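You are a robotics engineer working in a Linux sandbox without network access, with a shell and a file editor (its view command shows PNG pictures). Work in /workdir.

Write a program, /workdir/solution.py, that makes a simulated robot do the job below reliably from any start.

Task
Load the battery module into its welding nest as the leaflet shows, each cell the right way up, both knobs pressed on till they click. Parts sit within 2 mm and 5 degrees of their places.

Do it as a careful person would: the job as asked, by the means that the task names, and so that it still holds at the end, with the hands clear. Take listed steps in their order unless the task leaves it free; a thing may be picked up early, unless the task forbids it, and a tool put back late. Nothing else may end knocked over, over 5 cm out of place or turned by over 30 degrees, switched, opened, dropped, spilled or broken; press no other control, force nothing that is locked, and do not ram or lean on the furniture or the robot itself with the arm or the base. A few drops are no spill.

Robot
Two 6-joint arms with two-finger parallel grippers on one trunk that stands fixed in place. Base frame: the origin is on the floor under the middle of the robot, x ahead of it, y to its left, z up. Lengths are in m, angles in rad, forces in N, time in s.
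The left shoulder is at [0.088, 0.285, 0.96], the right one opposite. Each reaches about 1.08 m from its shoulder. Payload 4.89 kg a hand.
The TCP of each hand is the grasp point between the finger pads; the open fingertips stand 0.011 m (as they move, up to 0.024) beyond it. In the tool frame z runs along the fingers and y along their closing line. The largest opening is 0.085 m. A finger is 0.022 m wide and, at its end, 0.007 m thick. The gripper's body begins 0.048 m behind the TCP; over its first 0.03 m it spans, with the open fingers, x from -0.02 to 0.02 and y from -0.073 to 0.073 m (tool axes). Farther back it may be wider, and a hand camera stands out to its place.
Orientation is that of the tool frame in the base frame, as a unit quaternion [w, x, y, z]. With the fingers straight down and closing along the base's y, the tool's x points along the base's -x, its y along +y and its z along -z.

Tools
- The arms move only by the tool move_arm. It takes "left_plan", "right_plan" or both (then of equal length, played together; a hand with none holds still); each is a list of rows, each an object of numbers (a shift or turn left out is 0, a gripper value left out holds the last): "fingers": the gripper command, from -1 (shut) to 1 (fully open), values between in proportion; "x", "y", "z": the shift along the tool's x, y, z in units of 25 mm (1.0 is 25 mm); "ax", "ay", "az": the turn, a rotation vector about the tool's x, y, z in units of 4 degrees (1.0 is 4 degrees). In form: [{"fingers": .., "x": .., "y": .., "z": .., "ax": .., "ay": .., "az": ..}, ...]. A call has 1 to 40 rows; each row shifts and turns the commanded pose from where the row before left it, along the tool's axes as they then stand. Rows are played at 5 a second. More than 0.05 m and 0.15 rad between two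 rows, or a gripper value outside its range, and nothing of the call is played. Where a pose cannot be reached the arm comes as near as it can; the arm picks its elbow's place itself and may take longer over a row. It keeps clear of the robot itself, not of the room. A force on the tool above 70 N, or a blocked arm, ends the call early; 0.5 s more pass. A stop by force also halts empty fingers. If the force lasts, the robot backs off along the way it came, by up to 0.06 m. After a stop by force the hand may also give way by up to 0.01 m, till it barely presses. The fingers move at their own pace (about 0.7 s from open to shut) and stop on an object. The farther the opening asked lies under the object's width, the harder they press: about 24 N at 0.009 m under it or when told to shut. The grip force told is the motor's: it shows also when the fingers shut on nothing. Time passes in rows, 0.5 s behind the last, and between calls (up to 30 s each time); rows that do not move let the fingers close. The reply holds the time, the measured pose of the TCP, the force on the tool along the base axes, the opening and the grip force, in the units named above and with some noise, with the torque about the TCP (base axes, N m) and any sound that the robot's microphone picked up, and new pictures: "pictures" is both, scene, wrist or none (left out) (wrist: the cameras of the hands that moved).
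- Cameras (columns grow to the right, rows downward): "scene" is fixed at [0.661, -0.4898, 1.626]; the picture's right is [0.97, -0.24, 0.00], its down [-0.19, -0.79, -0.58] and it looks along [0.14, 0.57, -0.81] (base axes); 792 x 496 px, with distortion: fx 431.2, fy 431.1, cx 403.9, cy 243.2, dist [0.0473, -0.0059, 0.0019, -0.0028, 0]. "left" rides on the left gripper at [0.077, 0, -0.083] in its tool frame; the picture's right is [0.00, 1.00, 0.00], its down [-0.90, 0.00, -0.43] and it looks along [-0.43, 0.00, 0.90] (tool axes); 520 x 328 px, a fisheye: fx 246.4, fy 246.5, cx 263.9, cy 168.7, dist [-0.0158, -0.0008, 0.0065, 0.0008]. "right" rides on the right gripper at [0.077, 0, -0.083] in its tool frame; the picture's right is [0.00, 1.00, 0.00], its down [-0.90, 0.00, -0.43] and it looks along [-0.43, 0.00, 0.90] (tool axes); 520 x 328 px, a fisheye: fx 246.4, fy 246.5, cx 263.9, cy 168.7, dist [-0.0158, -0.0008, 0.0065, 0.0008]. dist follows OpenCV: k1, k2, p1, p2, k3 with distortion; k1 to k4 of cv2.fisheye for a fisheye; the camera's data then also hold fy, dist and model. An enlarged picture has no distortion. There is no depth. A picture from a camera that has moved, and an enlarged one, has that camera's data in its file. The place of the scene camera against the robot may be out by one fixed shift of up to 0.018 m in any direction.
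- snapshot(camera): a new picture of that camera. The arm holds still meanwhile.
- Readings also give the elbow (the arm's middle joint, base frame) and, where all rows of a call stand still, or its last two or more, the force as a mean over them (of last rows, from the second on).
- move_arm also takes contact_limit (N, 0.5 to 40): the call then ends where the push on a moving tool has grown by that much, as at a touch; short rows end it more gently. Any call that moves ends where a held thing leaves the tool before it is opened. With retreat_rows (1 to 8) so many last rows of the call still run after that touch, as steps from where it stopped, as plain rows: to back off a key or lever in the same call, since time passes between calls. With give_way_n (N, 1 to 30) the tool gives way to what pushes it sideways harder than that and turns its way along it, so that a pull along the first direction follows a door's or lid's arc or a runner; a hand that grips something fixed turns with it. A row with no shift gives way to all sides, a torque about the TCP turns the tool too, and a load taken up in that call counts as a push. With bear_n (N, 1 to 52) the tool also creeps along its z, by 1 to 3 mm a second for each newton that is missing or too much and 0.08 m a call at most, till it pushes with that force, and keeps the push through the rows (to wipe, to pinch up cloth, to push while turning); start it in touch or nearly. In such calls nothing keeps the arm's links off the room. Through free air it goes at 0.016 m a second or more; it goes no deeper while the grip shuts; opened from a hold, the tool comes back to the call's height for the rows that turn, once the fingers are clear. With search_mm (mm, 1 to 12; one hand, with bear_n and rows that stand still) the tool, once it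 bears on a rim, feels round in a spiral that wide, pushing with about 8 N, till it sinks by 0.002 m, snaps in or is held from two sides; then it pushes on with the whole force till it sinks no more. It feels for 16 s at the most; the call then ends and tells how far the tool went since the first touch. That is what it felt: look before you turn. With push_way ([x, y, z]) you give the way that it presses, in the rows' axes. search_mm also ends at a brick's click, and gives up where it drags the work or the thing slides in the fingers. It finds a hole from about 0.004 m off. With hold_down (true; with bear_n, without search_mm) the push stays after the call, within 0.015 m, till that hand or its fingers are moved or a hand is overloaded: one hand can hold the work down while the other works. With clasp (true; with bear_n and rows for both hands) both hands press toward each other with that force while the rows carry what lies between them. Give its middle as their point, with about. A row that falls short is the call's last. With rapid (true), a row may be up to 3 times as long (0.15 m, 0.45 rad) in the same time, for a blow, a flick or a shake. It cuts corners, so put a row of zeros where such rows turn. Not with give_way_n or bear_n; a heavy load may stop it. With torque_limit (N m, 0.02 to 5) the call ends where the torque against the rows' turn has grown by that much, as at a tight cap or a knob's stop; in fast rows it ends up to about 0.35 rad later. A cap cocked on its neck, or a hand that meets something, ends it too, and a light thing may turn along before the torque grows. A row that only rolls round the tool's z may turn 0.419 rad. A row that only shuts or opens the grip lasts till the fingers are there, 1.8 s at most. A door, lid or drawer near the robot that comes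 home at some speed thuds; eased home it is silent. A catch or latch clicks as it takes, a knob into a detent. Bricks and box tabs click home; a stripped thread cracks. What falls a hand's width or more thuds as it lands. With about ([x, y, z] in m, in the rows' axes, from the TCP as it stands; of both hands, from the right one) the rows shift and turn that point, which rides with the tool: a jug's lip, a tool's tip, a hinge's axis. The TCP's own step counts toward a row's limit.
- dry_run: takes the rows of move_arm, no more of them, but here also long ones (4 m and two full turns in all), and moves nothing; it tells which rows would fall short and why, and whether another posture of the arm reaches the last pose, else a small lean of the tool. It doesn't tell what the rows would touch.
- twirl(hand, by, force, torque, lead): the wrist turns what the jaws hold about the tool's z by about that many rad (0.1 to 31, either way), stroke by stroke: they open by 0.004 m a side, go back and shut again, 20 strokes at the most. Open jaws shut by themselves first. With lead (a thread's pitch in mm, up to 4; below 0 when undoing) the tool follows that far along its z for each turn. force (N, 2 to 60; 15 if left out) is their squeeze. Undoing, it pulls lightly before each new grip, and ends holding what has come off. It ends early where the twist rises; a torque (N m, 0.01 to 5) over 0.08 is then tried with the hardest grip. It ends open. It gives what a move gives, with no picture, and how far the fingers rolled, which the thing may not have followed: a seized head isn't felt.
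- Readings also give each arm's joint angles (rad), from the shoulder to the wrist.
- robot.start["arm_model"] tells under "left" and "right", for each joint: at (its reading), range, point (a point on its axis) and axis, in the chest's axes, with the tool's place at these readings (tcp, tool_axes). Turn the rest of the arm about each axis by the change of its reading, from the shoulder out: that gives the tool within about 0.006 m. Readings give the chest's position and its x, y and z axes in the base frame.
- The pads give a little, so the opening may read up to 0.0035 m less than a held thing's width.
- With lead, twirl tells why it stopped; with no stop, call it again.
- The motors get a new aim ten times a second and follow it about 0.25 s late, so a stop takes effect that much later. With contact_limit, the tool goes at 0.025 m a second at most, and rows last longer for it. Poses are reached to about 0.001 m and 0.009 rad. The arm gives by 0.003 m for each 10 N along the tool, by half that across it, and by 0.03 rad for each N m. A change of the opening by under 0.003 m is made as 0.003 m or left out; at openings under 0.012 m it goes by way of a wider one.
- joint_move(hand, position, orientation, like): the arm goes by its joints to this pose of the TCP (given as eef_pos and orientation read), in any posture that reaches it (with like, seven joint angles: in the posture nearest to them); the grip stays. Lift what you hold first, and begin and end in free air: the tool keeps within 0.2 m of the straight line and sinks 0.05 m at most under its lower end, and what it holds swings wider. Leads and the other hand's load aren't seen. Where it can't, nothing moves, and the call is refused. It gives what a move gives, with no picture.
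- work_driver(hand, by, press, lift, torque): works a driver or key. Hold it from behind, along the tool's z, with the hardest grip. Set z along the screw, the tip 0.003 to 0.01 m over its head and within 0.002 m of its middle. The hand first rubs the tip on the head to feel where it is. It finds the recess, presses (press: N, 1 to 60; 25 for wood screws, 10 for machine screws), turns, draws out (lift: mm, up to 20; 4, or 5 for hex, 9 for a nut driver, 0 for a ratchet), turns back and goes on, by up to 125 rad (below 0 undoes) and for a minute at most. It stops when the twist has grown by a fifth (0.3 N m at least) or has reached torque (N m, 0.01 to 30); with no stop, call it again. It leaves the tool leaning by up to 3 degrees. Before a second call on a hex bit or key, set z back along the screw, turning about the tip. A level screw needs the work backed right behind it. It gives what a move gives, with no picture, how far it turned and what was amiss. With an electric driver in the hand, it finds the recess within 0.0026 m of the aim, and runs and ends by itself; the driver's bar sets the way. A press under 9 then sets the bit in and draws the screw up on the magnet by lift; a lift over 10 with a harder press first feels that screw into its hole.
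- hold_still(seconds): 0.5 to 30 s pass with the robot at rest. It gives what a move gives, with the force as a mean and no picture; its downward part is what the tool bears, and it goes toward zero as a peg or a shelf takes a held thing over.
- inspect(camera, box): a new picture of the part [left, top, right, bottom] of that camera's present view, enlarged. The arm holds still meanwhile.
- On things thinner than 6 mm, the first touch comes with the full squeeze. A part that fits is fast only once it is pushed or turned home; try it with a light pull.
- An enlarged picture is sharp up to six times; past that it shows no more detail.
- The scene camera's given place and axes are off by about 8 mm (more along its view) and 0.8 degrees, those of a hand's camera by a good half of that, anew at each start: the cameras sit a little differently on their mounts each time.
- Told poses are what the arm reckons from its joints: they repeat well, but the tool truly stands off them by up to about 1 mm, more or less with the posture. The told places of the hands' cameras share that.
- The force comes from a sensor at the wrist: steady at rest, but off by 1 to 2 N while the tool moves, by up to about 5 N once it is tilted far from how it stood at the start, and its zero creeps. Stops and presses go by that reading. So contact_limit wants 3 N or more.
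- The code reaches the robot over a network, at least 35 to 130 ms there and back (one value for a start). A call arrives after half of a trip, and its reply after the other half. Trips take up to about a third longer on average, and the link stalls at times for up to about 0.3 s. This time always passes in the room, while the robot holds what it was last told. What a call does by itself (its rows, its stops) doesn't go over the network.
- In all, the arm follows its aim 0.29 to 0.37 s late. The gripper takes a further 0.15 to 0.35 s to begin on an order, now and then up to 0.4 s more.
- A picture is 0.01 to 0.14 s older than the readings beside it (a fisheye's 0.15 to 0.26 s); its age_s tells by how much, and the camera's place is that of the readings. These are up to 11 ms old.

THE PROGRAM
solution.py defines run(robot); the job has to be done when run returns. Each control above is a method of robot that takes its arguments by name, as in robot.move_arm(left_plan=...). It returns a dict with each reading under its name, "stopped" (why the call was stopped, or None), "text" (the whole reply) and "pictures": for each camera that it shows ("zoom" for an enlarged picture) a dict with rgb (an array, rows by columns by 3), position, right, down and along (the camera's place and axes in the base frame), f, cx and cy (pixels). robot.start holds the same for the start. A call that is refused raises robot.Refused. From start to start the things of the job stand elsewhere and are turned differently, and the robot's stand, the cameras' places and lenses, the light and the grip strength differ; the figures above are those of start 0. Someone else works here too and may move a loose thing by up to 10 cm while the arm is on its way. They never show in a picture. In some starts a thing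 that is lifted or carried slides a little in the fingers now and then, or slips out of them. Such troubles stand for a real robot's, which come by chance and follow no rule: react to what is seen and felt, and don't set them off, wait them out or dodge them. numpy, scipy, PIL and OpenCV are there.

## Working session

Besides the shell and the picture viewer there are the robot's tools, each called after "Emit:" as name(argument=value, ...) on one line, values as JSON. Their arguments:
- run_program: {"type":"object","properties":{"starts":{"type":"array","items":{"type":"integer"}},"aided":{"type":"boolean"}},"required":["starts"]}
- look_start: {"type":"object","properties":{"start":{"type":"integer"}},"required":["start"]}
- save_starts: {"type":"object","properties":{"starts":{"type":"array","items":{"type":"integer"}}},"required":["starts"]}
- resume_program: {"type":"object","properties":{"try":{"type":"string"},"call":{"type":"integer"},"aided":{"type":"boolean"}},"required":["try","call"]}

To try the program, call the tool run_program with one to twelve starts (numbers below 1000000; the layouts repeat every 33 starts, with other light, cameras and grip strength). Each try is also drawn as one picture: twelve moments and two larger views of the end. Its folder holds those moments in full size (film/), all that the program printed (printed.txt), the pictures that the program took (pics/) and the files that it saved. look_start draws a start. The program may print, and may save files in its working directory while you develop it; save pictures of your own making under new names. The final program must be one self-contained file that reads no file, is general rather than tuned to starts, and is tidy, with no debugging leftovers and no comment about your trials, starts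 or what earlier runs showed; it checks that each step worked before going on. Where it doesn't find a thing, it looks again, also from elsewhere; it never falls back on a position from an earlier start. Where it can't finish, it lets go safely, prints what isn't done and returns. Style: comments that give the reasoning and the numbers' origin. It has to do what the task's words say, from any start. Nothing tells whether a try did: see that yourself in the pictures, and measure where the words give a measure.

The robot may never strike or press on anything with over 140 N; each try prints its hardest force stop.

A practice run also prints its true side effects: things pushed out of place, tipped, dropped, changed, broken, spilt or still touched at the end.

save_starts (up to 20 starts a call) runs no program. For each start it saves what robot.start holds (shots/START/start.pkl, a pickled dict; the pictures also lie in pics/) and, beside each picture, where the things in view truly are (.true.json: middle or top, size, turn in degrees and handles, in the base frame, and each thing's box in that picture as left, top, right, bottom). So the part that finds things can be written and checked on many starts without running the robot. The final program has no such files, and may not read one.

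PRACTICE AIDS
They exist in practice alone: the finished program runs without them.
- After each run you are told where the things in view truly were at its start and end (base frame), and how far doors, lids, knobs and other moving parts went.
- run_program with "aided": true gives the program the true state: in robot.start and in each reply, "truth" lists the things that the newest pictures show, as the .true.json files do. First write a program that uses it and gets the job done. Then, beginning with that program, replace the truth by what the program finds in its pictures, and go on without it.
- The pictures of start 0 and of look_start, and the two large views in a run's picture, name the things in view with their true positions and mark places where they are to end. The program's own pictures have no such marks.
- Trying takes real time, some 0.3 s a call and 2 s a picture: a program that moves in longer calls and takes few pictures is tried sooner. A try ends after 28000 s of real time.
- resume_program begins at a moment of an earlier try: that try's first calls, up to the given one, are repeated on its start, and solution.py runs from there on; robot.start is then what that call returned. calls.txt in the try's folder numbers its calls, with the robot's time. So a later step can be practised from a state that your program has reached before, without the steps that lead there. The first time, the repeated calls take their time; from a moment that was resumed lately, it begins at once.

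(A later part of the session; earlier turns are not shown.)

```bash
cd /workdir && cat dev/g_plan.py
```

```text
# ----------------------------------------------------------------------------------------------
# Planning: how to grip a thing, how the arm stands for it, and which way it travels.
# ----------------------------------------------------------------------------------------------

HOVER = TABLE + 0.088   # hand and load travel at least this high: 18 mm over a standing cell
OVER_POSTS = TABLE + NEST_THICKNESS + POST_HEIGHT + 0.016
LINK_RADIUS = 0.07


class Grip:
    """How the hand sits on a part: G is the tool's pose in the part's axes."""

    def __init__(self, G, width, play, cost=0.0):
        self.G, self.width, self.cost = G, width, cost
        # Orders under 12 mm go by way of a wider opening, which there may be no room for.
        self.opening, self.release = (max(width + extra, 12.5 * MM) for extra in (2 * play, 6.5 * MM))

    def holds(self, opening):
        """Whether shut fingers have the part between them; the pads give by up to 3.5 mm."""
        return max(self.width - 4.5 * MM, self.width / 2) < opening < self.width + 1.5 * MM

    def slipped(self, G):
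        return Grip(G, self.width, (self.opening - self.width) / 2)


def grip_from_above(x, y, low, heading, pitch, width, play, cost=0.0, axes=np.eye(4)):
    """The pads meet over (x, y), with the fingertips' lowest corner at the height low (mm, degrees)."""
    G = pointing_down(heading * DEG, pitch * DEG)
    sine, cosine = abs(np.sin(pitch * DEG)), np.cos(pitch * DEG)
    tip = np.r_[(x, y) + 6 * G[:2, 2], low + max(8 * sine, 11 * sine - 3 * cosine)] * MM
    G[:3, 3] = tip - fingertip(width * MM) * G[:3, 2]
    return Grip(axes @ G, width * MM, play * MM, cost + (pitch / 25) ** 2)


PITCHES = (0, 10, -10, 20, -20, 30, -30, 40, -37)   # leaning the hand adds reach, and lifts the camera over a post
FINE_PITCHES = range(-35, 41, 5)   # behind the nest, the reach and the stack leave only a few degrees


def grips_across(lows, headings=(0,)):
    """A long part is held across its 56 mm, as near its middle as posts and neighbours allow."""
    return [grip_from_above(x, 0, low, heading, pitch, 56, play, (x / 35) ** 2 + extra + (play < 6))
            for x in range(-50, 51, 10) for low, extra in lows for heading in headings for pitch in PITCHES
            for play in (6, 3.5)]


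def grips_upside_down(shape, low):
    """Off the middle, which is left to the other hand."""
    return [grip_from_above(x, 0, low, heading, pitch, 56, play, play < 6, inv(tipped(shape, 180)))
            for x in (-34, 34) for heading in (0, 180) for pitch in PITCHES for play in (6, 3.5)]


def grips_on_end(length, depth, diameter, axes=np.eye(4)):
    return [grip_from_above(0, 0, length - depth, 0, pitch, diameter, play, play < 6, axes)
            for pitch in PITCHES for play in (6, 3.5)]


GRIPS = {
    # On the rails the fingers can reach past the plate's 4 mm; on the table they must stop short.
    PLATE: grips_across([(-2.5, 0), (0.9, 0.6), (1.8, 2)]),
    LOWER: grips_across([(4, 0), (10, 1)]) + grips_upside_down(LOWER, 39),
    UPPER: grips_across([(1.5, 0), (4, 1)], (0, 180)) + grips_upside_down(UPPER, 3),
    MASK: grips_across([(8, 0), (13, 1)]) + grips_upside_down(MASK, 0.9),
    # A cell is held by its last 13 mm: then it is 6 mm into its pocket with the fingers above its neighbours.
    CELL: grips_on_end(70, 13, 21) + grips_on_end(70, 13, 21, tipped(CELL, 180)),
    KNOB: grips_on_end(22.5, 18, 22) + grips_on_end(22.5, 12, 22),
    BRIDGE: [grip_from_above(0, y, 4, 90, pitch, 8, 5, abs(y) / 10) for y in (0, -10, 10) for pitch in FINE_PITCHES],
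    # The tab will stand 12 mm from a post, so the fingers take it near one end.
    TERMINAL: [grip_from_above(10.5, side * y, 4, heading, pitch, 2, 5, (y - 10) / 3)
               for y in (11, 13, 15, 17) for side in (-1, 1) for heading in (90, -90) for pitch in PITCHES]
    + [grip_from_above(7, 0, 4.7, heading, pitch, 28, 4, 0.5) for heading in (0, 180) for pitch in FINE_PITCHES],
}


def grips_to_roll(shape, tilts, width, alongs=(0,)):
    """A hand that leans one way to take a tipped thing, and the other way to leave it, rolls it upright."""
    return [grip_from_above(x, 0, low, heading, pitch, width, play, extra + (play < 6) - 0.9 * (pitch / 25) ** 2,
                            inv(tipped(shape, tilt)))
            for tilt in tilts for x in alongs for heading in (0, 180)
            for pitch in (0, 20, -20, 35, -35, 45, -45, 53, 60)
            for low, extra in ((2, 0), (5, 1)) for play in (6, 3.5)]


def grips_to_shift(shape, tilt, width):
    """At right angles to those: they only take it to where there is room."""
    return [grip_from_above(0, 0, 3.5, heading, pitch, width, 4, 2, inv(tipped(shape, tilt)))
            for heading in (90, -90) for pitch in PITCHES]


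# These serve only to take a thing to a better spot on the table.
SPARE_GRIPS = {
    LOWER: [grip_from_above(80, 0, 33, heading, pitch, 19, 7, 3)   # by a sleeve
            for heading in range(0, 360, 20) for pitch in PITCHES + (50,)],
    CELL: grips_to_roll(CELL, [90], 21, (0, 15, -15)) + grips_to_shift(CELL, 90, 70),
    KNOB: grips_to_roll(KNOB, [90, 180], 22) + grips_to_shift(KNOB, 90, 22.5),
    # By the ends of its ridge, a bridge is held too loosely to be lined up with its bay.
    BRIDGE: grips_to_roll(BRIDGE, [153, 180], 48) + grips_to_shift(BRIDGE, 180, 48)
    + [grip_from_above(0, 0, low, 0, pitch, 48, 4, 2 + low / 5) for low in (1.5, 5.5) for pitch in FINE_PITCHES],
    TERMINAL: grips_to_roll(TERMINAL, [90, -152], 48) + grips_to_shift(TERMINAL, 90, 2),
}


@functools.lru_cache
def hand_points(opening_mm):
    """Points on the hand, each with the distance it should keep; the less exact the model, the larger."""
    opening = opening_mm * MM
    groups = ((finger_solids(opening), 4, 0.7), (linkage_solids(opening) + PALM, 8, 2), (HOUSINGS, 12, 6))
    skins = [np.vstack([solid.skin(spacing * MM) for solid in solids]) for solids, spacing, _ in groups]
    return np.vstack(skins), np.concatenate([np.full(len(s), g[2] * MM) for s, g in zip(skins, groups)])


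def link_points(arm, q):
    """Middles of balls that hold the forearm and the wrist."""
    elbow, first, second, third, tool = arm.model.links(q)
    return np.vstack([np.linspace(elbow, first, 6), second, third, third + 0.05 * tool[:3, 2]])


def body_solids(arm, T, q, opening):
    balls = [Solid(pose(p), (LINK_RADIUS,) * 3, True) for p in link_points(arm, q)]
    return balls + [solid.at(T) for solid in finger_solids(opening) + linkage_solids(opening) + PALM + HOUSINGS]


def room(points, margins, solids, enough=0.015):
    """The least distance, beyond their margins, from the points to the solids."""
    low, high = (points - margins[:, None]).min(axis=0) - enough, (points + margins[:, None]).max(axis=0) + enough
    least = enough
    for solid in solids:
        reach = np.abs(solid.T[:3, :3]) @ solid.half
        if (solid.T[:3, 3] + reach > low).all() and (solid.T[:3, 3] - reach < high).all():
            least = min(least, (solid.distance(points) - margins).min())
    return least


def link_room(arm, q, solids):
    links = link_points(arm, q)
    return min(room(links, np.full(len(links), LINK_RADIUS), solids), links[:, 2].min() - LINK_RADIUS - TABLE - 0.015)


def hand_room(arm, T, q, opening, solids):
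    points, margins = hand_points(round(opening / MM))
    points = apply(T, points)
    if (points[:, 2] - margins).min() < TABLE:
        return -1.0
    return min(room(points, margins, solids), link_room(arm, q, solids))


def strain(q, near):
    """How awkward a posture is: a stretched elbow, a wrist near its ends, a long way from the posture near."""
    return (2 * ramp(q[2], 0.8, 0.42) + ramp(abs(q[5]), 2.5, 2.95) + ramp(abs(q[4] - np.pi / 2), 0.9, 1.3)
            + 0.12 * np.abs(q - near).sum())


def postures(arm, shape, grip, T, near, steepest=1.0):
    """The ways in which the arm can have this grip on a part at T: (cost, pose of the part, joints), best first."""
    poses = (T @ turned for turned in shape.turns)
    found = [(P, arm.model.joints(P @ grip.G)) for P in poses if P[2, :3] @ grip.G[:3, 2] <= steepest]
    return sorted(((strain(q, near), P, q) for P, q in found if q is not None), key=lambda item: item[0])


class Stance:
    """A hand at a part that rests at T. It comes and goes along up, and lets go gap above the part's rest."""

    def __init__(self, arm, grip, T, cost, gap, up, rise):
        self.arm, self.grip, self.T, self.cost, self.gap, self.up, self.rise = arm, grip, T, cost, gap, up, rise

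    def tool(self, height=0.0):
        return pose(self.up * height) @ self.T @ self.grip.G

    def height(self):
        """How far above the part's rest the hand stands now."""
        return (self.arm.T - self.tool())[:3, 3] @ self.up


def stance(arm, shape, grip, T, solids, opening, gaps=(0.0,), clear=HOVER, limit=np.inf):
    """The best stance for a grip, from which the part can rise to the height clear; None if none is below limit."""
    best, depth = None, clear - shape.skin(T, 1)[:, 2].min()
    for cost, P, q in postures(arm, shape, grip, T, arm.joints, steepest=-0.45):
        if cost >= limit:
            break
        closing = (P @ grip.G)[:3, 1]
        up = unit(EZ - closing[2] * closing)   # along the pads, so that they slide past the part
        if abs(closing[2]) > 0.5 or arm.model.joints(pose(up * depth / up[2]) @ P @ grip.G) is None:
            continue
        for gap in gaps:
            tool = pose(up * gap) @ P @ grip.G
            free = hand_room(arm, tool, q, opening, solids)
            if free > 0 and hand_room(arm, tool, q, grip.width, []) > 0:
                total = cost + 1.5 * max(1 - free / 0.006, 0) ** 2 + gap / 0.012 + 4 * abs(closing[2])
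                if total < limit:
                    best, limit = Stance(arm, grip, P, total, gap, up, depth / up[2]), total
                break
    return best


def eased(step, solids):
    """A stance planned anew after a close look: rather than be given up, it may lose 1 mm of its margins."""
    return step(solids) or step([solid.grown(-MM) for solid in solids])


def cheapest(arm, grips, *steps, limit=np.inf):
    """The grip that is cheapest over all the steps, which give stances: (cost, stances), or None."""
    best = None
    for grip in sorted(grips, key=lambda g: g.cost):
        cost, stances = grip.cost, []
        for step in steps:
            found = step(arm, grip, limit - cost) if cost < limit else None
            if not found:
                break
            cost, stances = cost + found.cost, stances + [found]
        else:
            best, limit = (cost, stances), cost
    return best


def sweep(arm, A, B):
    """Poses from A to B with all joints turning evenly, or None if one is out of reach."""
    a, b = arm.model.joints(A, slack=0.5), arm.model.joints(B, slack=0.05)
    if a is None or b is None:
        return None
    for n in itertools.count(1):
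        poses = [arm.model.forward(a + (b - a) * i / n) for i in range(n + 1)]
        steps = np.array([offset(P, Q) for P, Q in zip(poses, poses[1:])])
        if np.linalg.norm(steps[:, :3], axis=1).max() < 0.045 and np.linalg.norm(steps[:, 3:], axis=1).max() < 0.14:
            return poses[1:-1] + [B]


def route(arm, goal, solids):
    """Poses that take hand and load to the goal clear of everything: directly, else higher or nearer the robot."""
    points, margins = hand_points(round(arm.width / MM))
    if arm.load:
        skin = arm.load.shape.skin(inv(arm.grip.G))
        points, margins = np.vstack([points, skin]), np.r_[margins, np.zeros(len(skin))]
    lowest = lambda T: apply(T, points)[:, 2].min()

    def free(T):
        q = arm.model.joints(T, slack=0.15)
        if q is None:
            return -1.0
        return min(room(apply(T, points), margins, solids), link_room(arm, q, solids), lowest(T) - HOVER + 0.02)

    start = arm.T
    for back, height in itertools.product((0, 0.08, 0.2), (0, 0.89, 0.96, 1.05)):
        A, B = (shift(-back, 0, max(height - lowest(T), 0)) @ T for T in (start, goal))
        across = sweep(arm, A, B)
        if across is None:
            continue
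        # The arm lags by 0.3 s and cuts corners, hence 12 mm of room and a pause at each corner.
        out, in_ = ([] if apart(P, Q) < MM else straight(P, Q) for P, Q in ((start, A), (B, goal)))
        between = [nudge(P, offset(P, Q) / 2) for P, Q in zip([A] + across, across)]
        if (all(free(T) > 0.012 for T in across[:-1] + between)
                and all(free(T) > min(0.012, free(end) - 2 * MM)
                        for leg, end in ((out, start), (in_, goal)) for T in leg)):
            return out + out[-1:] + across + across[-1:] * bool(in_) + in_
    return None


def viewpoint(target, distance, heading, pitch):
    """The tool's pose from which its camera sees the target 13 degrees above the middle, clear of the fingers."""
    T = pointing_down(heading, pitch)
    camera = T @ CAMERA @ spin(EX, 13 * DEG)
    return pose(target - distance * camera[:3, 2] - camera[:3, 3]) @ T


def viewpoints(arm, target, distance, headings, pitches, solids):
    """Those of the viewpoints that the arm can take."""
    for heading, pitch in itertools.product(headings, pitches):
        T = viewpoint(target, distance, heading, pitch * DEG)
        q = arm.model.joints(T)
        if q is not None and hand_room(arm, T, q, WIDE_OPEN, solids) > 0.014:
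            yield T


def around(target, radius):
    return np.asarray(target) + radius * np.vstack([np.eye(3)[:2], -np.eye(3)[:2]])


def meeting(giver, taker, shape, held, wanted, solids):
    """Stances for handing a part over in the air, as low over the table as the wrists allow; or None."""
    end = np.sign(wanted.G[2, 2]) * giver.side   # the part's z lies roughly across the robot
    spins = (0,) if shape.turns is ANY_WAY else range(0, 360 // len(shape.turns), 20)
    homes = {arm: arm.model.joints(arm.home) for arm in (giver, taker)}
    for z in (0.93, 0.98, 1.03, 1.1):
        options = []
        for azimuth, rise, y, roll in itertools.product(range(-45, 46, 15), range(-45, 46, 15), (0, 0.1, -0.1), spins):
            T = (shift(0.72, y, z) @ spin(EZ, azimuth * DEG) @ spin(EX, (rise - 90 * end) * DEG) @ spin(EZ, roll * DEG)
                 @ inv(shape.solids[0].T))
            ways = [[way for way in postures(arm, shape, grip, T, homes[arm])[:4]
                     if link_points(arm, way[2])[:, 2].min() > HOVER + LINK_RADIUS]
                    for arm, grip in ((giver, held), (taker, wanted))]
            options += [(a[0] + b[0], a, b) for a, b in itertools.product(*ways)]
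        for cost, (_, A, qa), (_, B, qb) in sorted(options, key=lambda option: option[0])[:40]:
            # Each hand comes and goes along its own fingers.
            give, take = (Stance(arm, grip, P, cost, 0.0, -(P @ grip.G)[:3, 2], 0.045)
                          for arm, grip, P in ((giver, held, A), (taker, wanted, B)))
            others = {give: [], take: body_solids(giver, give.tool(), qa, held.width)}
            if cost < 3.5 and all(s.arm.model.joints(s.tool(s.rise)) is not None
                                  and hand_room(s.arm, s.tool(s.rise), q, s.grip.opening, solids) > 0.014
                                  and hand_room(s.arm, s.tool(), q, s.grip.opening, solids + others[s]) > 0.002
                                  for s, q in ((give, qa), (take, qb))):
                return give, take
    return None
```

```bash
cd /workdir && cat dev/h_hands.py
```

```text
# ----------------------------------------------------------------------------------------------
# The single actions: looking round, picking up, putting down, handing over.
# ----------------------------------------------------------------------------------------------

TOUCH = 4   # N; the wrist's reading is off by up to 2 N while it moves
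# Where the hands look first: x, y (to the hand's own side) and the pitch. The views overlap by a third.
SURVEY = ((0.73, 0.44, 10), (1.0, 0.44, -12), (1.0, 0.147, -12), (0.73, 0.147, 10))


def heights(start, end, slow=()):
    """Steps of 5 mm down from start to end, but of 1 mm within 4 mm of the heights where a touch is likely."""
    steps = [start]
    while steps[-1] > end + 1e-6:
        near = any(-4 * MM < steps[-1] - h < 8 * MM for h in slow)
        steps.append(max(steps[-1] - (1 if near else 5) * MM, end))
    return steps[1:]


def seated(fit, T):
    """Whether a part shows at the pose T; one view from above tells its height to about 1.5 mm."""
    x, y, z = (fit.T - T)[:3, 3]
    level = fit.T[:3, 2] @ T[:3, 2] > np.cos(3 * DEG)
    return fit.score > 0.5 and fit.merit > 0.4 and np.hypot(x, y) < 2 * MM and abs(z) < 3 * MM and level


class Hands:
    def __init__(self, robot):
        self.robot = robot
        self.arms = [Arm(robot, "right"), Arm(robot, "left")]
        self.bench = Bench()
        self.asides = itertools.cycle((0, 0.06, -0.06))   # each look round is from other places than the last

    def other(self, arm):
        return self.arms[arm is self.arms[0]]

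    def body(self, arm):
        load = arm.load.shape.at(arm.T @ inv(arm.grip.G)) if arm.load else []
        return body_solids(arm, arm.T, arm.joints, arm.width) + load

    def travel(self, arm, goal, opening=None, alone=True):
        other = self.other(arm)
        if alone and apart(other.T, other.home) > 0.01:
            self.travel(other, other.home, alone=False)
        poses = route(arm, goal, self.bench.solids() + self.body(other))
        if poses is None:
            raise Mishap(f"the {arm.name} arm finds no free way")
        arm.move(poses, opening)

    # Looking.

    def look_round(self, aside=0.0):
        pictures = []
        for arm in self.arms:
            for x, y, pitch in SURVEY:
                target = np.array([x - abs(aside) / 2, arm.side * y + aside, TABLE])
                view = viewpoint(target, 0.43, np.pi + 3 * aside, pitch * DEG)
                self.travel(arm, view, None if arm.load else WIDE_OPEN)
                pictures.append(arm.look(around(target, 0.2)))
                pictures[-1].screens += self.body(arm)[-2:] if arm.load else []
            if arm.white is None:
                arm.white = np.median([p.white for p in pictures[-len(SURVEY):]], axis=0)
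        return pictures

    def survey(self, *hints):
        """Finds all things. What has moved, and where a missing thing might be, is examined from close by."""
        bench, pictures = self.bench, []
        bench.phantoms = []
        for last in (False, False, True):
            pictures += self.look_round(next(self.asides))
            unseen = bench.take_stock(pictures)
            for thing in bench.loose:
                if thing.trust == GUESSED and not self.examine(thing):
                    bench.things.remove(thing)
                    bench.phantoms.append(thing)
            leads = itertools.islice(filter(bench.wanted, bench.leads(pictures)), 4) if last else ()
            for lead in itertools.chain(filter(bench.wanted, [*unseen, *hints]), leads):
                (bench.things if self.examine(lead) else bench.phantoms).append(lead)
            if not bench.incomplete:
                return

    def views(self, thing, reach, headings, pitches):
        """The arms and poses from which a camera has a thing's middle in plain view; the nearer arm first."""
        middle, solids = thing.shape.middle(thing.T), self.bench.solids(thing)
        screens = [solid for solid in solids if solid.distance(middle[None])[0] > 0]
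        for arm in sorted(self.arms, key=lambda a: -a.side * middle[1]):
            for T in viewpoints(arm, middle, reach, headings, pitches, solids):
                if not any(solid.hides((T @ arm.mount)[:3, 3], middle[None])[0] for solid in screens):
                    yield arm, T

    def examine(self, thing):
        """Finds a thing's pose by views from three sides, even if it leans on another. Returns whether it is there."""
        shape, solids, pictures = thing.shape, self.bench.solids(thing), []
        middle, radius = shape.middle(thing.T), shape.solids[0].radius
        views = list(self.views(thing, 0.21 + radius, np.arange(0, 360, 30) * DEG, (0, -12, -24)))
        views = [(arm, T) for arm, T in views if arm is views[0][0]]
        eyes = np.array([(T @ CAMERA)[:3, 3] for _, T in views])
        for _ in views[:3]:   # the steepest view first, then each as far from the others as can be
            merits = np.min([np.linalg.norm(eyes - p.eye, axis=1) for p in pictures] or [eyes[:, 2]], axis=0)
            arm, T = views[merits.argmax()]
            self.travel(arm, T, WIDE_OPEN)
            pictures.append(arm.look(around(middle, radius + 0.025)))
        fit = fit_any_way(shape, thing.T, pictures, solids)
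        note_fit("examine", fit, thing.T)   # DEV
        least = 0.85 if self.bench.doubtful(thing, fit.T) else 0.65
        if fit.score < least or fit.merit < 0.52 or not possible(fit, solids):
            return False
        (thing.T, thing.certainty), thing.trust = which_way(fit, pictures, solids), EXAMINED
        self.bench.level(thing)
        note("examined", shape.name, where(thing.T), "sure %.2f" % thing.certainty)   # DEV
        return True

    def measure_fingers(self, arm):
        """A first measure of the camera's place, with the pale table behind the black pads."""
        pictures = []
        for x, y in ((0.76, 0.25), (0.72, 0.45)):
            self.travel(arm, shift(x, arm.side * y, 1.05) @ pointing_down(np.pi, -10 * DEG), WIDE_OPEN)
            pictures.append(arm.look_at_fingers())
        return arm.calibrate(pictures)

    def measure_nest(self, arm, pads):
        """Views of the level nest from three sides fix both its pose and the camera's aim. Returns the pictures."""
        bench, pictures = self.bench, []
        for distance, heading in ((0.26, 180 + 50 * arm.side), (0.32, 180), (0.26, 180 - 60 * arm.side)):
            headings = (heading - arm.side * np.arange(0, 90, 15)) * DEG
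            views = viewpoints(arm, apply(bench.nest, 0.03 * EZ), distance, headings, (0, -10, -20), bench.solids())
            for T in itertools.islice(views, 1):
                self.travel(arm, T)
                pictures.append(arm.look(NEST.skin(bench.nest, 1)))
                pictures[-1].screens += bench.solids(*bench.of(NEST))
        level = flat(*bench.nest[:2, 3], TABLE + NEST_THICKNESS, yaw_of(bench.nest))
        fit = Fit(NEST, level, pictures, doubt(4, 1, 0.05, 2), 5.5 * MM)
        note_fit("nest", fit, level)   # DEV
        if fit.score < 0.4:
            raise Mishap("the nest doesn't show clearly")
        before = arm.mount   # DEV
        nest = NEST, fit.T, doubt(4, 0.7, 0.05, 2), pictures
        arm.mount, (_, arm.nest) = adjust_mount(arm.mount, CAMERA, [pads, nest])
        note("mount", arm.name, step_text(offset(CAMERA, arm.mount)), "change", step_text(offset(before, arm.mount)), "nest", where(arm.nest))   # DEV
        note_fit("nest", Fit(NEST, arm.nest, pictures, doubt(.01, .01, .01, .01), 0.7 * MM), fit.T)   # DEV
        return pictures

    def sight_stack(self, arm, picture, screens=()):
        """Renews where this arm sees the nest; in another posture it is off by another millimetre."""
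        bench = self.bench
        others = [s for t in bench.things if t.state != "held" and t.shape is not NEST
                  and not (t.state == "placed" and t.shape in LONG_PARTS) for s in t.solids]
        spread = doubt(1.5, 0.7, 0.05, 0.4)
        fit = Fit(bench.stack(), bench.nest, [picture], spread, 2 * MM, others + list(screens), arm.nest)
        note_fit("stack", fit, bench.nest)   # DEV
        if fit.score > 0.4 and fit.count > 40:
            arm.nest = fit.T

    def sight(self, arm, thing):
        """A close look at a loose thing and its neighbours. Raises Mishap if it is no longer there."""
        picture = arm.look(np.vstack([thing.shape.skin(thing.T, 1), around(thing.shape.middle(thing.T), 0.05)]))
        fit = locate(thing, picture, self.bench.solids(thing))
        note_fit("sight", fit, thing.T)   # DEV
        if fit.score <= 0.55 or fit.merit <= 0.3:
            thing.trust = GUESSED
            raise Mishap(f"the {thing.shape.name} is no longer where it was")
        T, certainty = which_way(fit, [picture], self.bench.solids(thing))
        if fit.T[:3, 2] @ thing.T[:3, 2] < 0.9 or thing.shape is KNOB and certainty > SURE:
            thing.T, thing.certainty = T, certainty
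        else:
            thing.T = fit.T
        for other in self.bench.loose:
            if other is not thing and other.trust == SEEN and apart(other.T, thing.T) < 0.14:
                fit = Fit(other.shape, other.T, [picture], other.spread, 5.5 * MM, self.bench.solids(other))
                other.T = fit.T if fit.score > 0.55 and fit.merit > 0.5 else other.T

    def sight_from_the_side(self, thing):
        """Settles which way round a thing lies, by a slanting view across it."""
        solids, blanks = self.bench.solids(thing), 0
        x, y = thing.T[:2, 0 if abs(thing.T[2, 2]) > 0.5 else 2]
        for arm, T in self.views(thing, 0.25, np.arctan2(y, x) + np.array([0, 180, 30, -30, 150, 210]) * DEG, (-25,)):
            self.travel(arm, T, WIDE_OPEN)
            picture = arm.look(thing.shape.skin(thing.T, 1))
            fit = locate(thing, picture, solids)
            note_fit("side", fit, thing.T)   # DEV
            if fit.score < 0.45:
                thing.trust = GUESSED
                raise Mishap(f"the {thing.shape.name} is no longer where it was")
            thing.T, certainty = which_way(fit, [picture], solids)
            note("certainty", certainty)   # DEV
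            if fit.score < 0.6:   # a poor fit may lay the faint edges on others
                continue
            thing.certainty, blanks = certainty, blanks + (certainty < SURE / 2)
            if thing.shape is UPPER and blanks == 3:   # in plain view, yet without walls: it lies on them
                thing.T, thing.certainty = thing.T @ shift(z=12 * MM) @ spin(EX, np.pi), np.inf
            if thing.certainty > SURE:
                return
        thing.certainty = SURE   # the last view has to do

    def sight_load(self, arm, screens=()):
        """Measures how the load sits. The pads fix it along their closing line and leave it free about that line."""
        shape, guess = arm.load.shape, arm.T @ inv(arm.grip.G)
        picture = arm.look(np.vstack([shape.skin(guess, 1), around(shape.middle(guess), 0.055)]))
        fit = search(shape, guess, [picture], doubt(3, 0.5, 0.6, 5, arm.grip.G[:3, 1]), 4 * MM, screens, 20)
        if shape in (*BARS, KNOB):
            # A small part shows its depth only to 2 mm: unless it has clearly slid, it sits as it was taken.
            firm = Fit(shape, guess, [picture], doubt(0.4, 0.2, 0.5, 0.5), 2 * MM, screens)
            note("loose load", step_text(offset(guess, fit.T)), "%.2f firm %.2f" % (fit.detail, firm.detail))   # DEV
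            fit = firm if firm.detail > fit.detail - 0.2 and firm.score > 0.4 else fit
        note_fit("load", fit, guess)   # DEV
        if fit.score < 0.4:
            raise Mishap(f"the {shape.name} doesn't show in the fingers")
        arm.grip = arm.grip.slipped(inv(fit.T) @ arm.T)
        return picture

    def sight_place(self, place, thing):
        """The fit that shows a part seated in its place, or None. If one view leaves doubt, others follow."""
        skin, solids = place.shape.skin(self.bench.nest @ place.T, 1), self.bench.solids(thing)
        top = np.r_[skin[:, :2].mean(axis=0), skin[:, 2].max()]
        others = ((arm, view) for arm in sorted(self.arms, key=lambda arm: -arm.side * top[1])
                  for view in viewpoints(arm, top, 0.24, np.array([180, 130, 230, 90, 270]) * DEG, (-10,), solids))
        near = [(arm, None) for arm in self.arms if np.linalg.norm(arm.T[:3, 3] - top) < 0.2]
        for arm, view in itertools.chain(near, itertools.islice(others, 2)):
            if view is not None:
                self.travel(arm, view, WIDE_OPEN)
            T, picture = arm.nest @ place.T, arm.look(np.vstack([skin, around(top, 0.05)]))
            fit = search(place.shape, T, [picture], doubt(1, 5, 1.5, 1.5), 4 * MM, solids)
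            note_fit("seated", fit, T)   # DEV
            if seated(fit, T):
                return fit
        return None

    # Handling.

    def grasp(self, stance, thing):
        """From the hover over a thing: down, and shut."""
        arm, grip = stance.arm, stance.grip
        arm.feel(straight(arm.T, stance.tool(stance.height()), 5 * MM)
                 + [stance.tool(h) for h in heights(stance.height(), 0, [-3 * MM])], TOUCH)
        down = stance.height() < 2.5 * MM
        if down:
            arm.fingers(0)
        if not down or not grip.holds(arm.width):
            arm.fingers(grip.opening)
            arm.move(straight(arm.T, stance.tool(stance.rise), 0.015))
            thing.trust = GUESSED
            raise Mishap(f"the fingers {'missed' if down else 'met something on the way to'} the {thing.shape.name}")
        # The pads centre the thing and turn it to face them; along them it stays where the hand met it.
        arm.grip = grip.slipped(nudge(grip.G, offset(stance.tool(), arm.T) * (1, 0, 1, 0, 1, 0)))
        arm.load, thing.state, thing.trust = thing, "held", SEEN

    def lift(self, stance):
        stance.arm.move(straight(stance.arm.T, stance.tool(stance.rise), 0.012))

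    def lower(self, stance, levels, unloaded):
        """Leads the load down its guide, level by level, giving way to the side where the guide pushes it.

        The joints stick and slip by 0.7 mm, more than the holes' play, and a part that is left on a
        chamfer tips in the pads at 3 N. At rest the wrist reads to 0.3 N and 0.02 N m."""
        arm = stance.arm
        for level in levels:
            down = [pose(stance.up * (h - stance.height())) @ arm.T for h in heights(stance.height(), level, [0])]
            arm.feel(down, 10, rests=3)
            for _ in range(4 if level > stance.gap else 0):
                fx, fy, _, _, _, twist = arm.wrench - unloaded
                note("   lower %.1f" % (stance.height() / MM), np.round(arm.wrench - unloaded, 2))   # DEV
                if np.hypot(fx, fy) < 1.3 and abs(twist) < 0.07:
                    break
                # Two thirds of what the arm was measured to give: 0.3 mm a newton, 4.5 degrees a newton metre.
                T = spin(EZ, np.clip(3 * twist, -1, 1) * DEG) @ arm.T
                T[:3, 3] = arm.T[:3, 3] + np.clip([0.2 * fx, 0.2 * fy, 0], -1, 1) * MM
                arm.play([T], rests=3)
            if stance.height() > level + 3 * MM:
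                return

    def let_go(self, stance):
        arm, thing = stance.arm, stance.arm.load
        arm.fingers(arm.grip.release)
        thing.T, thing.state, arm.load = toppled(thing.shape, stance.T), "loose", None
        arm.move(straight(arm.T, pose(stance.up * (stance.rise - stance.height())) @ arm.T, 0.02))

    def hand_over(self, give, take):
        giver, taker, thing = give.arm, take.arm, give.arm.load
        self.travel(giver, give.tool())
        self.travel(taker, take.tool(take.rise), take.grip.opening + 6 * MM, alone=False)
        picture = taker.look(thing.shape.skin(take.T, 1))
        screens = self.body(giver)[:-len(thing.shape.solids)]
        fit = search(thing.shape, take.T, [picture], doubt(3, 3, 3, 3), 5.5 * MM, screens, 20)
        note_fit("offer", fit, take.T)   # DEV
        if fit.score < 0.45:
            raise Mishap(f"the {thing.shape.name} doesn't show in the {giver.name} hand")
        take.T = fit.T
        self.grasp(take, thing)
        giver.fingers(giver.grip.opening + 6 * MM)
        giver.load = None
        giver.move(straight(giver.T, give.tool(give.rise), 0.02))
```

```bash
cd /workdir && cat dev/i_job.py
```

```text
# ----------------------------------------------------------------------------------------------
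# Choosing the way for each part.
# ----------------------------------------------------------------------------------------------

# Costs of a way: an easy one is under the first; over the second, the arm is at its limits or has hardly any room.
FAIR, AWKWARD = 5, 7
# The tilts at which the small things are set down: those from which they can go to their place, and those halfway.
SET_DOWN = {CELL: ((0, 180), (90,)), KNOB: ((0,), (90,)),
            BRIDGE: ((0, 55, 68, 76), (180,)), TERMINAL: ((0, 30, -55, -67), (90, -152))}
DROPS = np.arange(4) * 3 * MM   # where the fingertips meet the table first, a thing is let go that high


class Planner:
    def __init__(self, arms, bench, places):
        self.arms, self.bench, self.places = arms, bench, places

    def next_place(self, shape):
        return next(place for place in self.places if place.shape is shape and not place.thing)

    def obstacles(self, place, *but):
        """What will be in the way when a place has its turn: the earlier parts will be in the nest by then."""
        turn = self.places.index(place)
        later = {p.shape for p in self.places[turn:]}
        gone = [t for t in self.bench.loose if t.shape not in later]
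        coming = [solid for p in self.places[:turn] if not p.thing for solid in p.shape.at(self.bench.nest @ p.T)]
        return self.bench.solids(*gone, *but) + coming

    def pick(self, arm, grip, thing, solids, limit=np.inf):
        clear = OVER_POSTS if self.bench.on_nest(thing) else HOVER
        return stance(arm, thing.shape, grip, thing.T, solids, grip.opening, clear=clear, limit=limit)

    def picks(self, thing, solids):
        grips = GRIPS[thing.shape] + SPARE_GRIPS.get(thing.shape, [])
        return filter(None, (self.pick(arm, grip, thing, solids) for arm in self.arms for grip in grips))

    def put(self, arm, grip, place, solids, limit=np.inf):
        T = self.bench.nest @ place.T
        return stance(arm, place.shape, grip, T, solids, grip.release, place.gaps, OVER_POSTS, limit)

    def way(self, thing, place, solids, limit=np.inf):
        """How a thing gets to its place: (cost, stances), by one hand or, to turn it over, by both. Or None."""
        grips, ways = GRIPS[place.shape], []
        pick = lambda arm, grip, limit: self.pick(arm, grip, thing, solids, limit)
        put = lambda arm, grip, limit: self.put(arm, grip, place, solids, limit)
        for arm, other in (self.arms, self.arms[::-1]):
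            if thing.T[2, 2] * place.T[2, 2] > -0.5:
                ways.append(cheapest(arm, grips, pick, put, limit=limit))
            else:
                first = cheapest(arm, grips, pick, limit=limit)
                second = first and cheapest(other, grips, put, limit=limit - first[0])
                ways.append(second and (first[0] + second[0], first[1] + second[1]))
            limit = min(limit, ways[-1][0]) if ways[-1] else limit
        return min(filter(None, ways), key=lambda way: way[0], default=None)

    def reachable(self, thing, place):
        """Whether there will be a fair way at the place's turn, also if the thing lies 4 mm from where it was seen."""
        poses = (pose(error) @ thing.T for error in around(np.zeros(3), 4 * MM))
        return all(self.way(Thing(thing.shape, T, "loose"), place, self.obstacles(place, thing), FAIR) for T in poses)

    def direct(self, things, place):
        """The best of these things to take straight to the place, with the stances; or None."""
        # Cells that change hands are taken from the far left, which leaves the middle ones for either hand.
        bias = lambda t: 6 * (max(t.T[1, 3] for t in things) - t.T[1, 3]) if place.T[2, 2] < 0 else 0
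        best, limit = None, np.inf
        for thing in sorted(things, key=bias):
            way = self.way(thing, place, self.obstacles(place, thing), limit - bias(thing))
            if way:
                best, limit = (thing, *way[1], place), way[0] + bias(thing)
        return best

    def spots(self, thing, rest, shunned=()):
        """Poses on the bare table with room round them, those before the nest first, and well apart."""
        bench, nest, taken = self.bench, self.bench.nest, []
        solids = bench.solids(thing) + [block((-125, 125), (-70, 70), (-15, 100)).at(nest), *shunned]
        solids += [solid.grown(0.03) for _, bump in bench.bumps for solid in bump]
        yaws = range(0, 360 // (len(thing.shape.turns) if abs(rest[2, 2]) > 0.5 else 1), 45)
        grid = itertools.product(np.arange(bench.front + 0.05, 0.98, 0.02), nest[1, 3] + np.arange(-0.48, 0.49, 0.02))
        for x, y in sorted(grid, key=lambda s: np.hypot(s[0] - 0.74, 0.5 * (s[1] - nest[1, 3]))):
            if (any(np.hypot(x - a, y - b) < 0.07 for a, b in taken)
                    or distance(np.array([[x, y, TABLE]]), solids)[0] < 0.03):
                continue
            for yaw in yaws:
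                T = flat(x, y, TABLE, yaw_of(nest) + yaw * DEG) @ rest
                points = thing.shape.skin(T, 0.02)
                if points[:, 0].min() > bench.front + 0.035 and room(points, np.full(len(points), 0.02), solids) > 0:
                    taken.append((x, y))
                    yield T

    def tilts(self, place):
        ready, halfway = SET_DOWN.get(place.shape, ((0, 180), ()))
        return ready[::1 if place.T[2, 2] > 0 else -1], halfway   # a cell had best stand as it is to go in

    def detour(self, thing, place, shunned=(), origin=None):
        """Stances that take a thing to a spot on the table from which it can go on to its place; or None."""
        shape, but = thing.shape, origin or thing
        solids = self.bench.solids(but)
        picks = sorted(self.picks(thing, solids), key=lambda pick: pick.cost + pick.grip.cost)
        ready, halfway = self.tilts(place)
        for tilt in ready + (() if origin else halfway):
            rest = tipped(shape, tilt)
            handy = [pick for pick in picks   # those that will still point down with the thing at that tilt
                     if min((rest @ turned @ pick.grip.G)[2, 2] for turned in shape.turns) < -0.45]
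            for T in itertools.islice(self.spots(but, rest, shunned), 30 * bool(handy)):
                puts = ((pick, stance(pick.arm, shape, pick.grip, T, solids, pick.grip.release, DROPS, limit=2.5))
                        for pick in handy[:25])
                stances = next((pair for pair in puts if pair[1]), None)
                moved = Thing(shape, toppled(shape, T), "loose")
                if stances and (self.way(moved, place, self.obstacles(place, but), AWKWARD) if tilt in ready
                                else self.detour(moved, place, origin=thing)):
                    return (thing, *stances, None)
        return None

    def stroke(self, thing, tips, along, length, yielding=()):
        """Stances between which shut fingers, starting at the point tips, push a thing this far; or None."""
        path = [pose(along * s) @ thing.T for s in np.linspace(0, length, 12)]
        everything, firm = self.bench.solids(thing), self.bench.solids(thing, *yielding)
        checks = [(path[0], everything), (raised(thing.T, HOVER - TABLE), everything)] + [(T, firm) for T in path[1:]]
        azimuth = np.arctan2(along[1], along[0]) / DEG
        for pitch, heading, arm in itertools.product(PITCHES, (90, -90, 0, 180, 45, -45, 135, -135), self.arms):
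            grip = grip_from_above(*tips / MM, azimuth + heading, pitch, 0, 0, axes=inv(thing.T))
            steps = ((T, arm.model.joints(T @ grip.G), solids) for T, solids in checks)
            if all(q is not None and hand_room(arm, T @ grip.G, q, 0, solids + thing.shape.at(T)) > 0
                   for T, q, solids in steps):
                return (thing, *(Stance(arm, grip, T, 0, 0, EZ, HOVER - TABLE) for T in (path[0], path[-1])), None)
        return None

    def shove(self, thing, yielding=()):
        """A stroke that pushes a thing into the open, where the fingers have no room round it; or None.

        With things that may yield, any stroke will do that meets no others: it breaks up the heap."""
        bench, shape = self.bench, thing.shape
        solids, skin, middle = bench.solids(thing, *yielding), shape.skin(thing.T), shape.middle(thing.T)
        ground, top, flat_out = skin[:, 2].min(), skin[:, 2].max(), laid(shape, thing.T)
        closest = min(distance(skin + 2 * MM * EZ, solids).min() - 0.5 * MM, 0)   # it may lean on something now
        directions = [spin(EZ, yaw_of(flat_out) + azimuth * DEG)[:3, 0] for azimuth in range(0, 360, 15)]
        directions.sort(key=lambda along: along[0])   # toward the robot first
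        for length, along in itertools.product((0.04, 0.07, 0.11, 0.16) * (not thing.topples), directions):
            end = Thing(shape, pose(along * length) @ flat_out, "loose")
            path = (skin + along * s + 2 * MM * EZ for s in np.linspace(0, length, 12))
            if (not bench.holds(shape.skin(end.T, 1)) or any(distance(points, solids).min() < closest for points in path)
                    or not yielding and distance(shape.skin(end.T), solids).min() < 6 * MM):
                continue
            lane = skin[np.abs((skin - middle) @ np.cross(EZ, along)) < 0.014]
            for low in (ground + 1.5 * MM, ground + 12 * MM)[:1 + (top > ground + 0.016)]:   # the second clears a rail
                back = ((lane[lane[:, 2] > low - 4 * MM] - middle) @ along).min(initial=0)
                x, y, _ = middle + along * (back - 0.017)   # 4 mm clear of the shut fingers
                move = self.stroke(thing, np.array([x, y, low]), along, length, yielding)
                if move and (yielding or any(pick.cost < 3 for pick in self.picks(end, solids))):
                    return move
        return None

    def tip(self, thing):
        """A stroke that tips a long part from its long side back onto its underside; or None."""
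        body, along = thing.shape.solids[0].at(thing.T), -unit(thing.T[:3, 2] * (1, 1, 0))
        middle, skin = body.T[:3, 3], body.skin(4 * MM)
        if thing.shape not in LONG_PARTS or abs(thing.T[2, 1]) < 0.5:
            return None
        leans = distance(skin[skin[:, 2] > middle[2]] + 5 * MM * along, self.bench.solids(thing)).min() < 0
        if leans or not self.bench.holds(middle[None] + 0.04 * along):
            return None
        low = min(skin[:, 2].max() - 0.014, TABLE + 0.04)   # pushed this high, it tips before it slides
        back = ((skin[skin[:, 2] > low - 4 * MM] - middle) @ along).min()
        # It falls by itself within 55 mm of the touch; the fingers start up to 12 mm clear of it.
        strokes = (self.stroke(thing, np.r_[(middle + along * (back - clear))[:2], low], along, length)
                   for clear in (0.025, 0.017) for length in (0.075, 0.05, 0.03))
        return next(filter(None, strokes), None)

    def moves(self, place):
        """What may be done next, the best first: (thing, pick, put, the place if it goes there), or None."""
        bench = self.bench
        things = bench.of(place.shape, "loose")
        # First what has fallen over or onto the nest, and what the growing stack would put out of reach.
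        yield from map(self.tip, bench.loose)
        for thing in sorted(filter(bench.on_nest, bench.loose), key=lambda t: -t.T[2, 3]):
            yield self.detour(thing, self.next_place(thing.shape)) or self.shove(thing)
        for thing in bench.loose:
            last = [p for p in self.places if p.shape is thing.shape and not p.thing][-1]
            if last is not place and not thing.safe:
                thing.safe = not bench.by_nest(thing) or self.reachable(thing, last)
                yield None if thing.safe else self.detour(thing, last)
        yield self.direct(things, place)
        for thing in things:
            yield self.detour(thing, place)
        for thing in things:   # its neighbours have to make room, if that helps
            if not any(self.picks(thing, bench.solids(*bench.loose))):
                continue
            shunned = [solid.grown(0.06) for solid in thing.solids]
            for other in sorted(bench.loose, key=lambda t: apart(t.T, thing.T))[1:]:
                if distance(other.shape.skin(other.T), shunned).min() < 0:
                    yield self.detour(other, self.next_place(other.shape), shunned)
        yield from map(self.shove, things)
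        for thing in things:
            yield self.shove(thing, [t for t in bench.loose if not t.topples])

    def next_move(self, place):
        return next(filter(None, self.moves(place)), None)


# ----------------------------------------------------------------------------------------------
# The job.
# ----------------------------------------------------------------------------------------------

# Where a part stops on a rim, it is tried again this far aside (mm, in the nest's axes).
NUDGES = [(0, 0), (0, 0), (1, 0), (-1, 0), (0, 1), (0, -1), (1.5, 1.5), (-1.5, -1.5), (1.5, -1.5), (-1.5, 1.5)]


class Job(Hands):
    places = ()

    @property
    def undone(self):
        return [place for place in self.places if not place.thing]

    @property
    def planner(self):
        return Planner(self.arms, self.bench, self.places)

    def prepare(self):
        pads = [self.measure_fingers(arm) for arm in self.arms]
        self.survey()
        if not self.bench.of(NEST):
            raise Mishap("the nest wasn't found")
        for arm, seen in zip(self.arms[::-1], pads[::-1]):
            pictures = self.measure_nest(arm, seen)
            self.bench.of(NEST)[0].T = arm.nest
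        marks = [apply(arm.nest, np.array([(x + side, -39, 0) for side in (-8, 8)]) * MM) for x in COLUMNS]
        redness = [max(tints(p.colours(mark))["red"].min() for p in pictures) for mark in marks]
        note("marks", np.round(redness, 2))   # DEV
        self.places = places(np.array(redness) > 0.5)

    def fetch(self, thing, pick):
        """Takes up a thing. Returns False if the close look shows that another grip is needed."""
        arm = pick.arm
        note("fetch", thing.shape.name, where(thing.T), arm.name, grip_text(pick))   # DEV
        for _ in range(3):
            self.travel(arm, pick.tool(pick.rise), pick.grip.opening)
            self.sight(arm, thing)
            pick = eased(functools.partial(self.planner.pick, arm, pick.grip, thing), self.bench.solids(thing))
            if not pick:
                return False
            step = offset(arm.T, pick.tool(pick.rise))
            if np.linalg.norm(step[:3]) < 8 * MM and np.linalg.norm(step[3:]) < 8 * DEG:
                self.grasp(pick, thing)
                self.lift(pick)
                return True
        return False

    def set_down(self, put):
        arm, thing = put.arm, put.arm.load
        note("set down", where(put.T), arm.name, grip_text(put))   # DEV
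        self.travel(arm, put.tool(put.rise))
        with contextlib.suppress(Mishap):   # however it sits in the fingers, it is lowered till it touches
            self.sight_load(arm)
        put.grip = arm.grip
        arm.feel([put.tool(h) for h in heights(put.rise, -0.01, [put.gap])], TOUCH)
        # A touch well over the table means that something stands there; if so at two spots, the load hangs low.
        if put.height() > put.gap + 0.012 and thing not in dict(self.bench.bumps):
            self.bench.bumps.append((thing, thing.shape.at(put.T)))
            self.lift(put)
            raise Mishap(f"the {thing.shape.name} met something over the table")
        self.let_go(put)
        thing.safe = True
        if thing.shape in BARS and tilt_of(put.T) > 20 * DEG:
            thing.certainty = 0
        self.sight(arm, thing)

    def push(self, thing, start, end):
        arm = start.arm
        note("shove", where(start.T), "to", where(end.T), arm.name)   # DEV
        self.travel(arm, start.tool(start.rise), 0)
        arm.feel([start.tool(h) for h in heights(start.rise, 0, [0])], TOUCH)
        if start.height() < 3 * MM:
            arm.feel(straight(arm.T, end.tool(start.height()), 5 * MM), 2 * TOUCH)
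        arm.move(straight(arm.T, raised(arm.T, start.rise - start.height()), 0.015))
        thing.T, thing.trust = end.T, GUESSED
        self.survey()

    def aim(self, arm, place):
        put = eased(functools.partial(self.planner.put, arm, arm.grip, place), self.bench.solids())
        if not put:
            raise Mishap(f"the {place.shape.name} has slid too far in the fingers")
        put.T = arm.nest @ inv(self.bench.nest) @ put.T
        return put

    def line_up(self, arm, place):
        """The stance for the place, from how the load and the nest show right now."""
        if place.shape in BARS:   # copper hardly shows against the orange frame; touch tells if a bar has slid
            picture = arm.look(around(arm.T[:3, 3] - 0.04 * EZ, 0.06))
        else:
            picture = self.sight_load(arm, self.bench.solids())
        if place.shape not in LONG_PARTS:   # a long part hides the nest, which is therefore sighted beforehand
            self.sight_stack(arm, picture, self.body(arm)[-len(place.shape.solids):])
        return self.aim(arm, place)

    def thread(self, put, place):
        """From just over its guide down to its seat. Returns whether the load got there, and level."""
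        arm, unloaded = put.arm, put.arm.wrench
        arm.heard = ""
        if place.shape in LONG_PARTS:   # the posts' chamfers lie 2.5 to 4 mm under their tops
            self.lower(put, place.entry - np.array([2.5, 3.5, 4.5, 6.5]) * MM, unloaded)
            before = arm.grip.G
            self.sight_load(arm, self.bench.solids())
            put.grip = arm.grip
            if put.height() > place.entry - 4 * MM or np.linalg.norm(offset(before, arm.grip.G)[3:]) > 1.2 * DEG:
                return False
        else:
            self.lower(put, [max(place.entry - 2.5 * MM, put.gap)], unloaded)
        if place.shape in BARS:   # a bay's walls have no chamfer: the bar either hangs free in it or bears on a wall
            note("bar height %.1f" % (put.height() / MM), np.round(arm.wrench - unloaded, 2))   # DEV
            if put.height() > put.gap + 0.4 * MM:
                self.lower(put, [put.gap], unloaded)
            note("bar height %.1f" % (put.height() / MM), np.round(arm.wrench - unloaded, 2))   # DEV
            return (arm.wrench - unloaded)[2] < 2 and put.height() < put.gap + 1.2 * MM
        levels = np.arange(put.height() - 0.022, put.gap + 0.008, -0.022)
        self.lower(put, [*levels, put.gap or -3 * MM], unloaded)
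        note("height %.1f gap %.1f" % (put.height() / MM, put.gap / MM), "off", step_text(offset(put.tool(put.height()), arm.T)))   # DEV
        return self.click(put) if place.shape is KNOB else put.height() < put.gap + 2.5 * MM

    def click(self, put):
        """Presses a knob, harder each time, till it is heard to click; a push fit takes 30 N at the most."""
        arm = put.arm
        for force in (12, 22, 32):
            if "snap" in arm.heard or "click" in arm.heard:
                return True
            if put.height() > 6 * MM:   # it stands on the post's top
                return False
            arm.feel([pose(-put.up * h) @ arm.T for h in np.arange(1, 20) * 0.7 * MM], force)
            note("knob height %.1f" % (put.height() / MM), arm.heard)   # DEV
        return "snap" in arm.heard or "click" in arm.heard

    def insert(self, arm, place):
        put = self.aim(arm, place)
        note("put", place.name, arm.name, grip_text(put))   # DEV
        self.travel(arm, put.tool(put.rise))
        put = self.line_up(arm, place)
        above = place.entry + 4 * MM
        for attempt, nudged in enumerate(NUDGES[:6] if place.shape in BARS else NUDGES):
            if attempt:
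                back_up = heights(above + 5 * MM, put.height())[-2::-1]
                arm.feel([pose(put.up * (h - put.height())) @ arm.T for h in back_up], 20)
            if attempt or put.rise > above + 0.02:
                if arm.feel(straight(arm.T, put.tool(above + 5 * MM), 5 * MM), TOUCH) and not attempt:
                    raise Mishap(f"the {place.shape.name} met something over its place")
                put = self.line_up(arm, place)
            put.T = pose(arm.nest[:3, :2] @ nudged * MM) @ put.T
            arm.feel(straight(arm.T, put.tool(above), 3 * MM), TOUCH, rests=3)
            if self.thread(put, place):
                break
        else:
            raise Mishap(f"the {place.shape.name} doesn't go in")
        thing = arm.load
        self.let_go(put)
        thing.trust = GUESSED   # till it has been seen there
        self.check(place, thing)

    def check(self, place, thing):
        """Looks whether a thing sits in its place. If not, it will be taken out again like anything on the nest."""
        fit = self.sight_place(place, thing)
        if not fit:
            raise Mishap(f"the {place.shape.name} doesn't sit right in its place")
        if place.shape is UPPER:   # a bar that lay the other way round would have been missed by the fingers
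            T, certainty = which_way(fit, [fit.sets[0].picture], self.bench.solids(thing))
            note("which way", T is fit.T, certainty)   # DEV
            if T is not fit.T and certainty > SURE:
                thing.T, thing.trust = T, SEEN
                return
        thing.T, thing.state, place.thing = self.bench.nest @ place.T, "placed", thing

    def step(self, place):
        """One move toward filling a place."""
        things = self.bench.of(place.shape, "loose")
        if not things:
            raise Mishap(f"no {place.shape.name} was found")
        move = self.planner.next_move(place)
        if not move:
            things[0].trust = GUESSED   # a pose from afar may be wrong enough to hide a way
            raise Mishap(f"no way was found to bring the {place.shape.name} to its place")
        thing, pick, put, place = move
        if pick.grip.width == 0 and thing.trust != EXAMINED:
            thing.trust = GUESSED
            return self.survey()
        if thing.certainty < SURE:
            return self.sight_from_the_side(thing)
        if pick.grip.width == 0:
            return self.push(thing, pick, put)
        if place and place.shape in LONG_PARTS:
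            self.travel(put.arm, put.tool(put.rise), WIDE_OPEN)
            self.sight_stack(put.arm, put.arm.look(NEST.skin(self.bench.nest, 1)))
        if pick.arm is not put.arm:
            exchange = meeting(pick.arm, put.arm, thing.shape, pick.grip, put.grip, self.bench.solids())
            if not exchange:
                raise Mishap("the hands find no place to meet")
        if not self.fetch(thing, pick):
            return
        if pick.arm is not put.arm:
            self.hand_over(*exchange)
            if thing.shape is UPPER:   # which way round it lies didn't show from below
                thing.certainty = 0
                return self.put_aside(put.arm)
        self.insert(put.arm, place) if place else self.set_down(put)

    def put_aside(self, arm):
        thing, grip, planner = arm.load, arm.grip, self.planner
        for tilt in itertools.chain(*planner.tilts(planner.next_place(thing.shape))):
            for T in itertools.islice(planner.spots(thing, tipped(thing.shape, tilt)), 30):
                put = stance(arm, thing.shape, grip, T, self.bench.solids(), grip.release, DROPS, limit=3.5)
                if put:
                    return self.set_down(put)
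        raise Impasse(f"there is no room to put the {thing.shape.name} down")

    def recover(self, place):
        """Clears the hands and finds everything anew. What was lost over its place may have dropped right into it."""
        for arm in self.arms:
            if arm.load:
                self.put_aside(arm)
        for thing in self.bench.loose:
            if thing.trust == GUESSED:
                self.bench.drop(thing)
        T = self.bench.nest @ place.T
        self.survey(Thing(place.shape, T, "loose"))
        # A knob has to be heard, and a bar with one edge on its bay's wall looks all but seated: these go in anew.
        for thing in self.bench.of(place.shape, "loose") if place.shape not in (KNOB, *BARS) else ():
            if thing.matches(T, 5 * MM, 12 * DEG):
                with contextlib.suppress(Mishap):
                    self.check(place, thing)

    def work(self):
        """Fills the places in order; it gives up on one after 8 mishaps or 30 moves."""
        moves, mishaps, upset = 0, 0, False
        while not self.places or self.undone:
            left = len(self.undone)
            try:
                if not self.places:
                    self.prepare()
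                elif upset:
                    self.recover(self.undone[0])
                else:
                    checkpoint(self)   # DEV
                    self.step(self.undone[0])
                moves, upset = moves + 1, False
            except (Mishap, self.robot.Refused) as mishap:
                print(f"Trying again: {mishap}")
                note("MISHAP", mishap)   # DEV
                mishaps, upset = mishaps + 1, True
            if len(self.undone) != left:
                moves, mishaps = 0, 0
            if moves >= 30 or mishaps >= 8:
                raise Impasse("too many tries")

    def withdraw(self):
        """Leaves both hands empty and clear of the table."""
        for arm in self.arms:
            with contextlib.suppress(Mishap, Impasse, self.robot.Refused):
                if arm.load:
                    self.put_aside(arm)
            with contextlib.suppress(Mishap, self.robot.Refused):
                if arm.load:   # with no better spot, it is lowered till it rests on something
                    top = arm.T
                    arm.feel(straight(top, raised(top, TABLE - top[2, 3]), 3 * MM), TOUCH)
                    arm.fingers(arm.grip.release)
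                    arm.load = None
                    arm.move(straight(arm.T, top, 0.02))
        for arm in sorted(self.arms, key=lambda arm: arm.T[2, 3]):
            with contextlib.suppress(Mishap, self.robot.Refused):
                self.travel(arm, arm.home, alone=False)


def run(robot):
    robot = watch(robot)   # DEV
    job = Job(robot)
    restore(job)   # DEV
    try:
        job.work()
        print("The module is loaded and both knobs have clicked.")
    except Exception as reason:   # an impasse or anything unforeseen: the hands must still end empty and clear
        if "dev stop" in str(reason): return   # DEV
        print(f"Stopped: {reason}. Not done: {', '.join(place.name for place in job.undone) or 'the whole job'}.")
        note("IMPASSE", __import__("traceback").format_exc())   # DEV
    job.withdraw()
```

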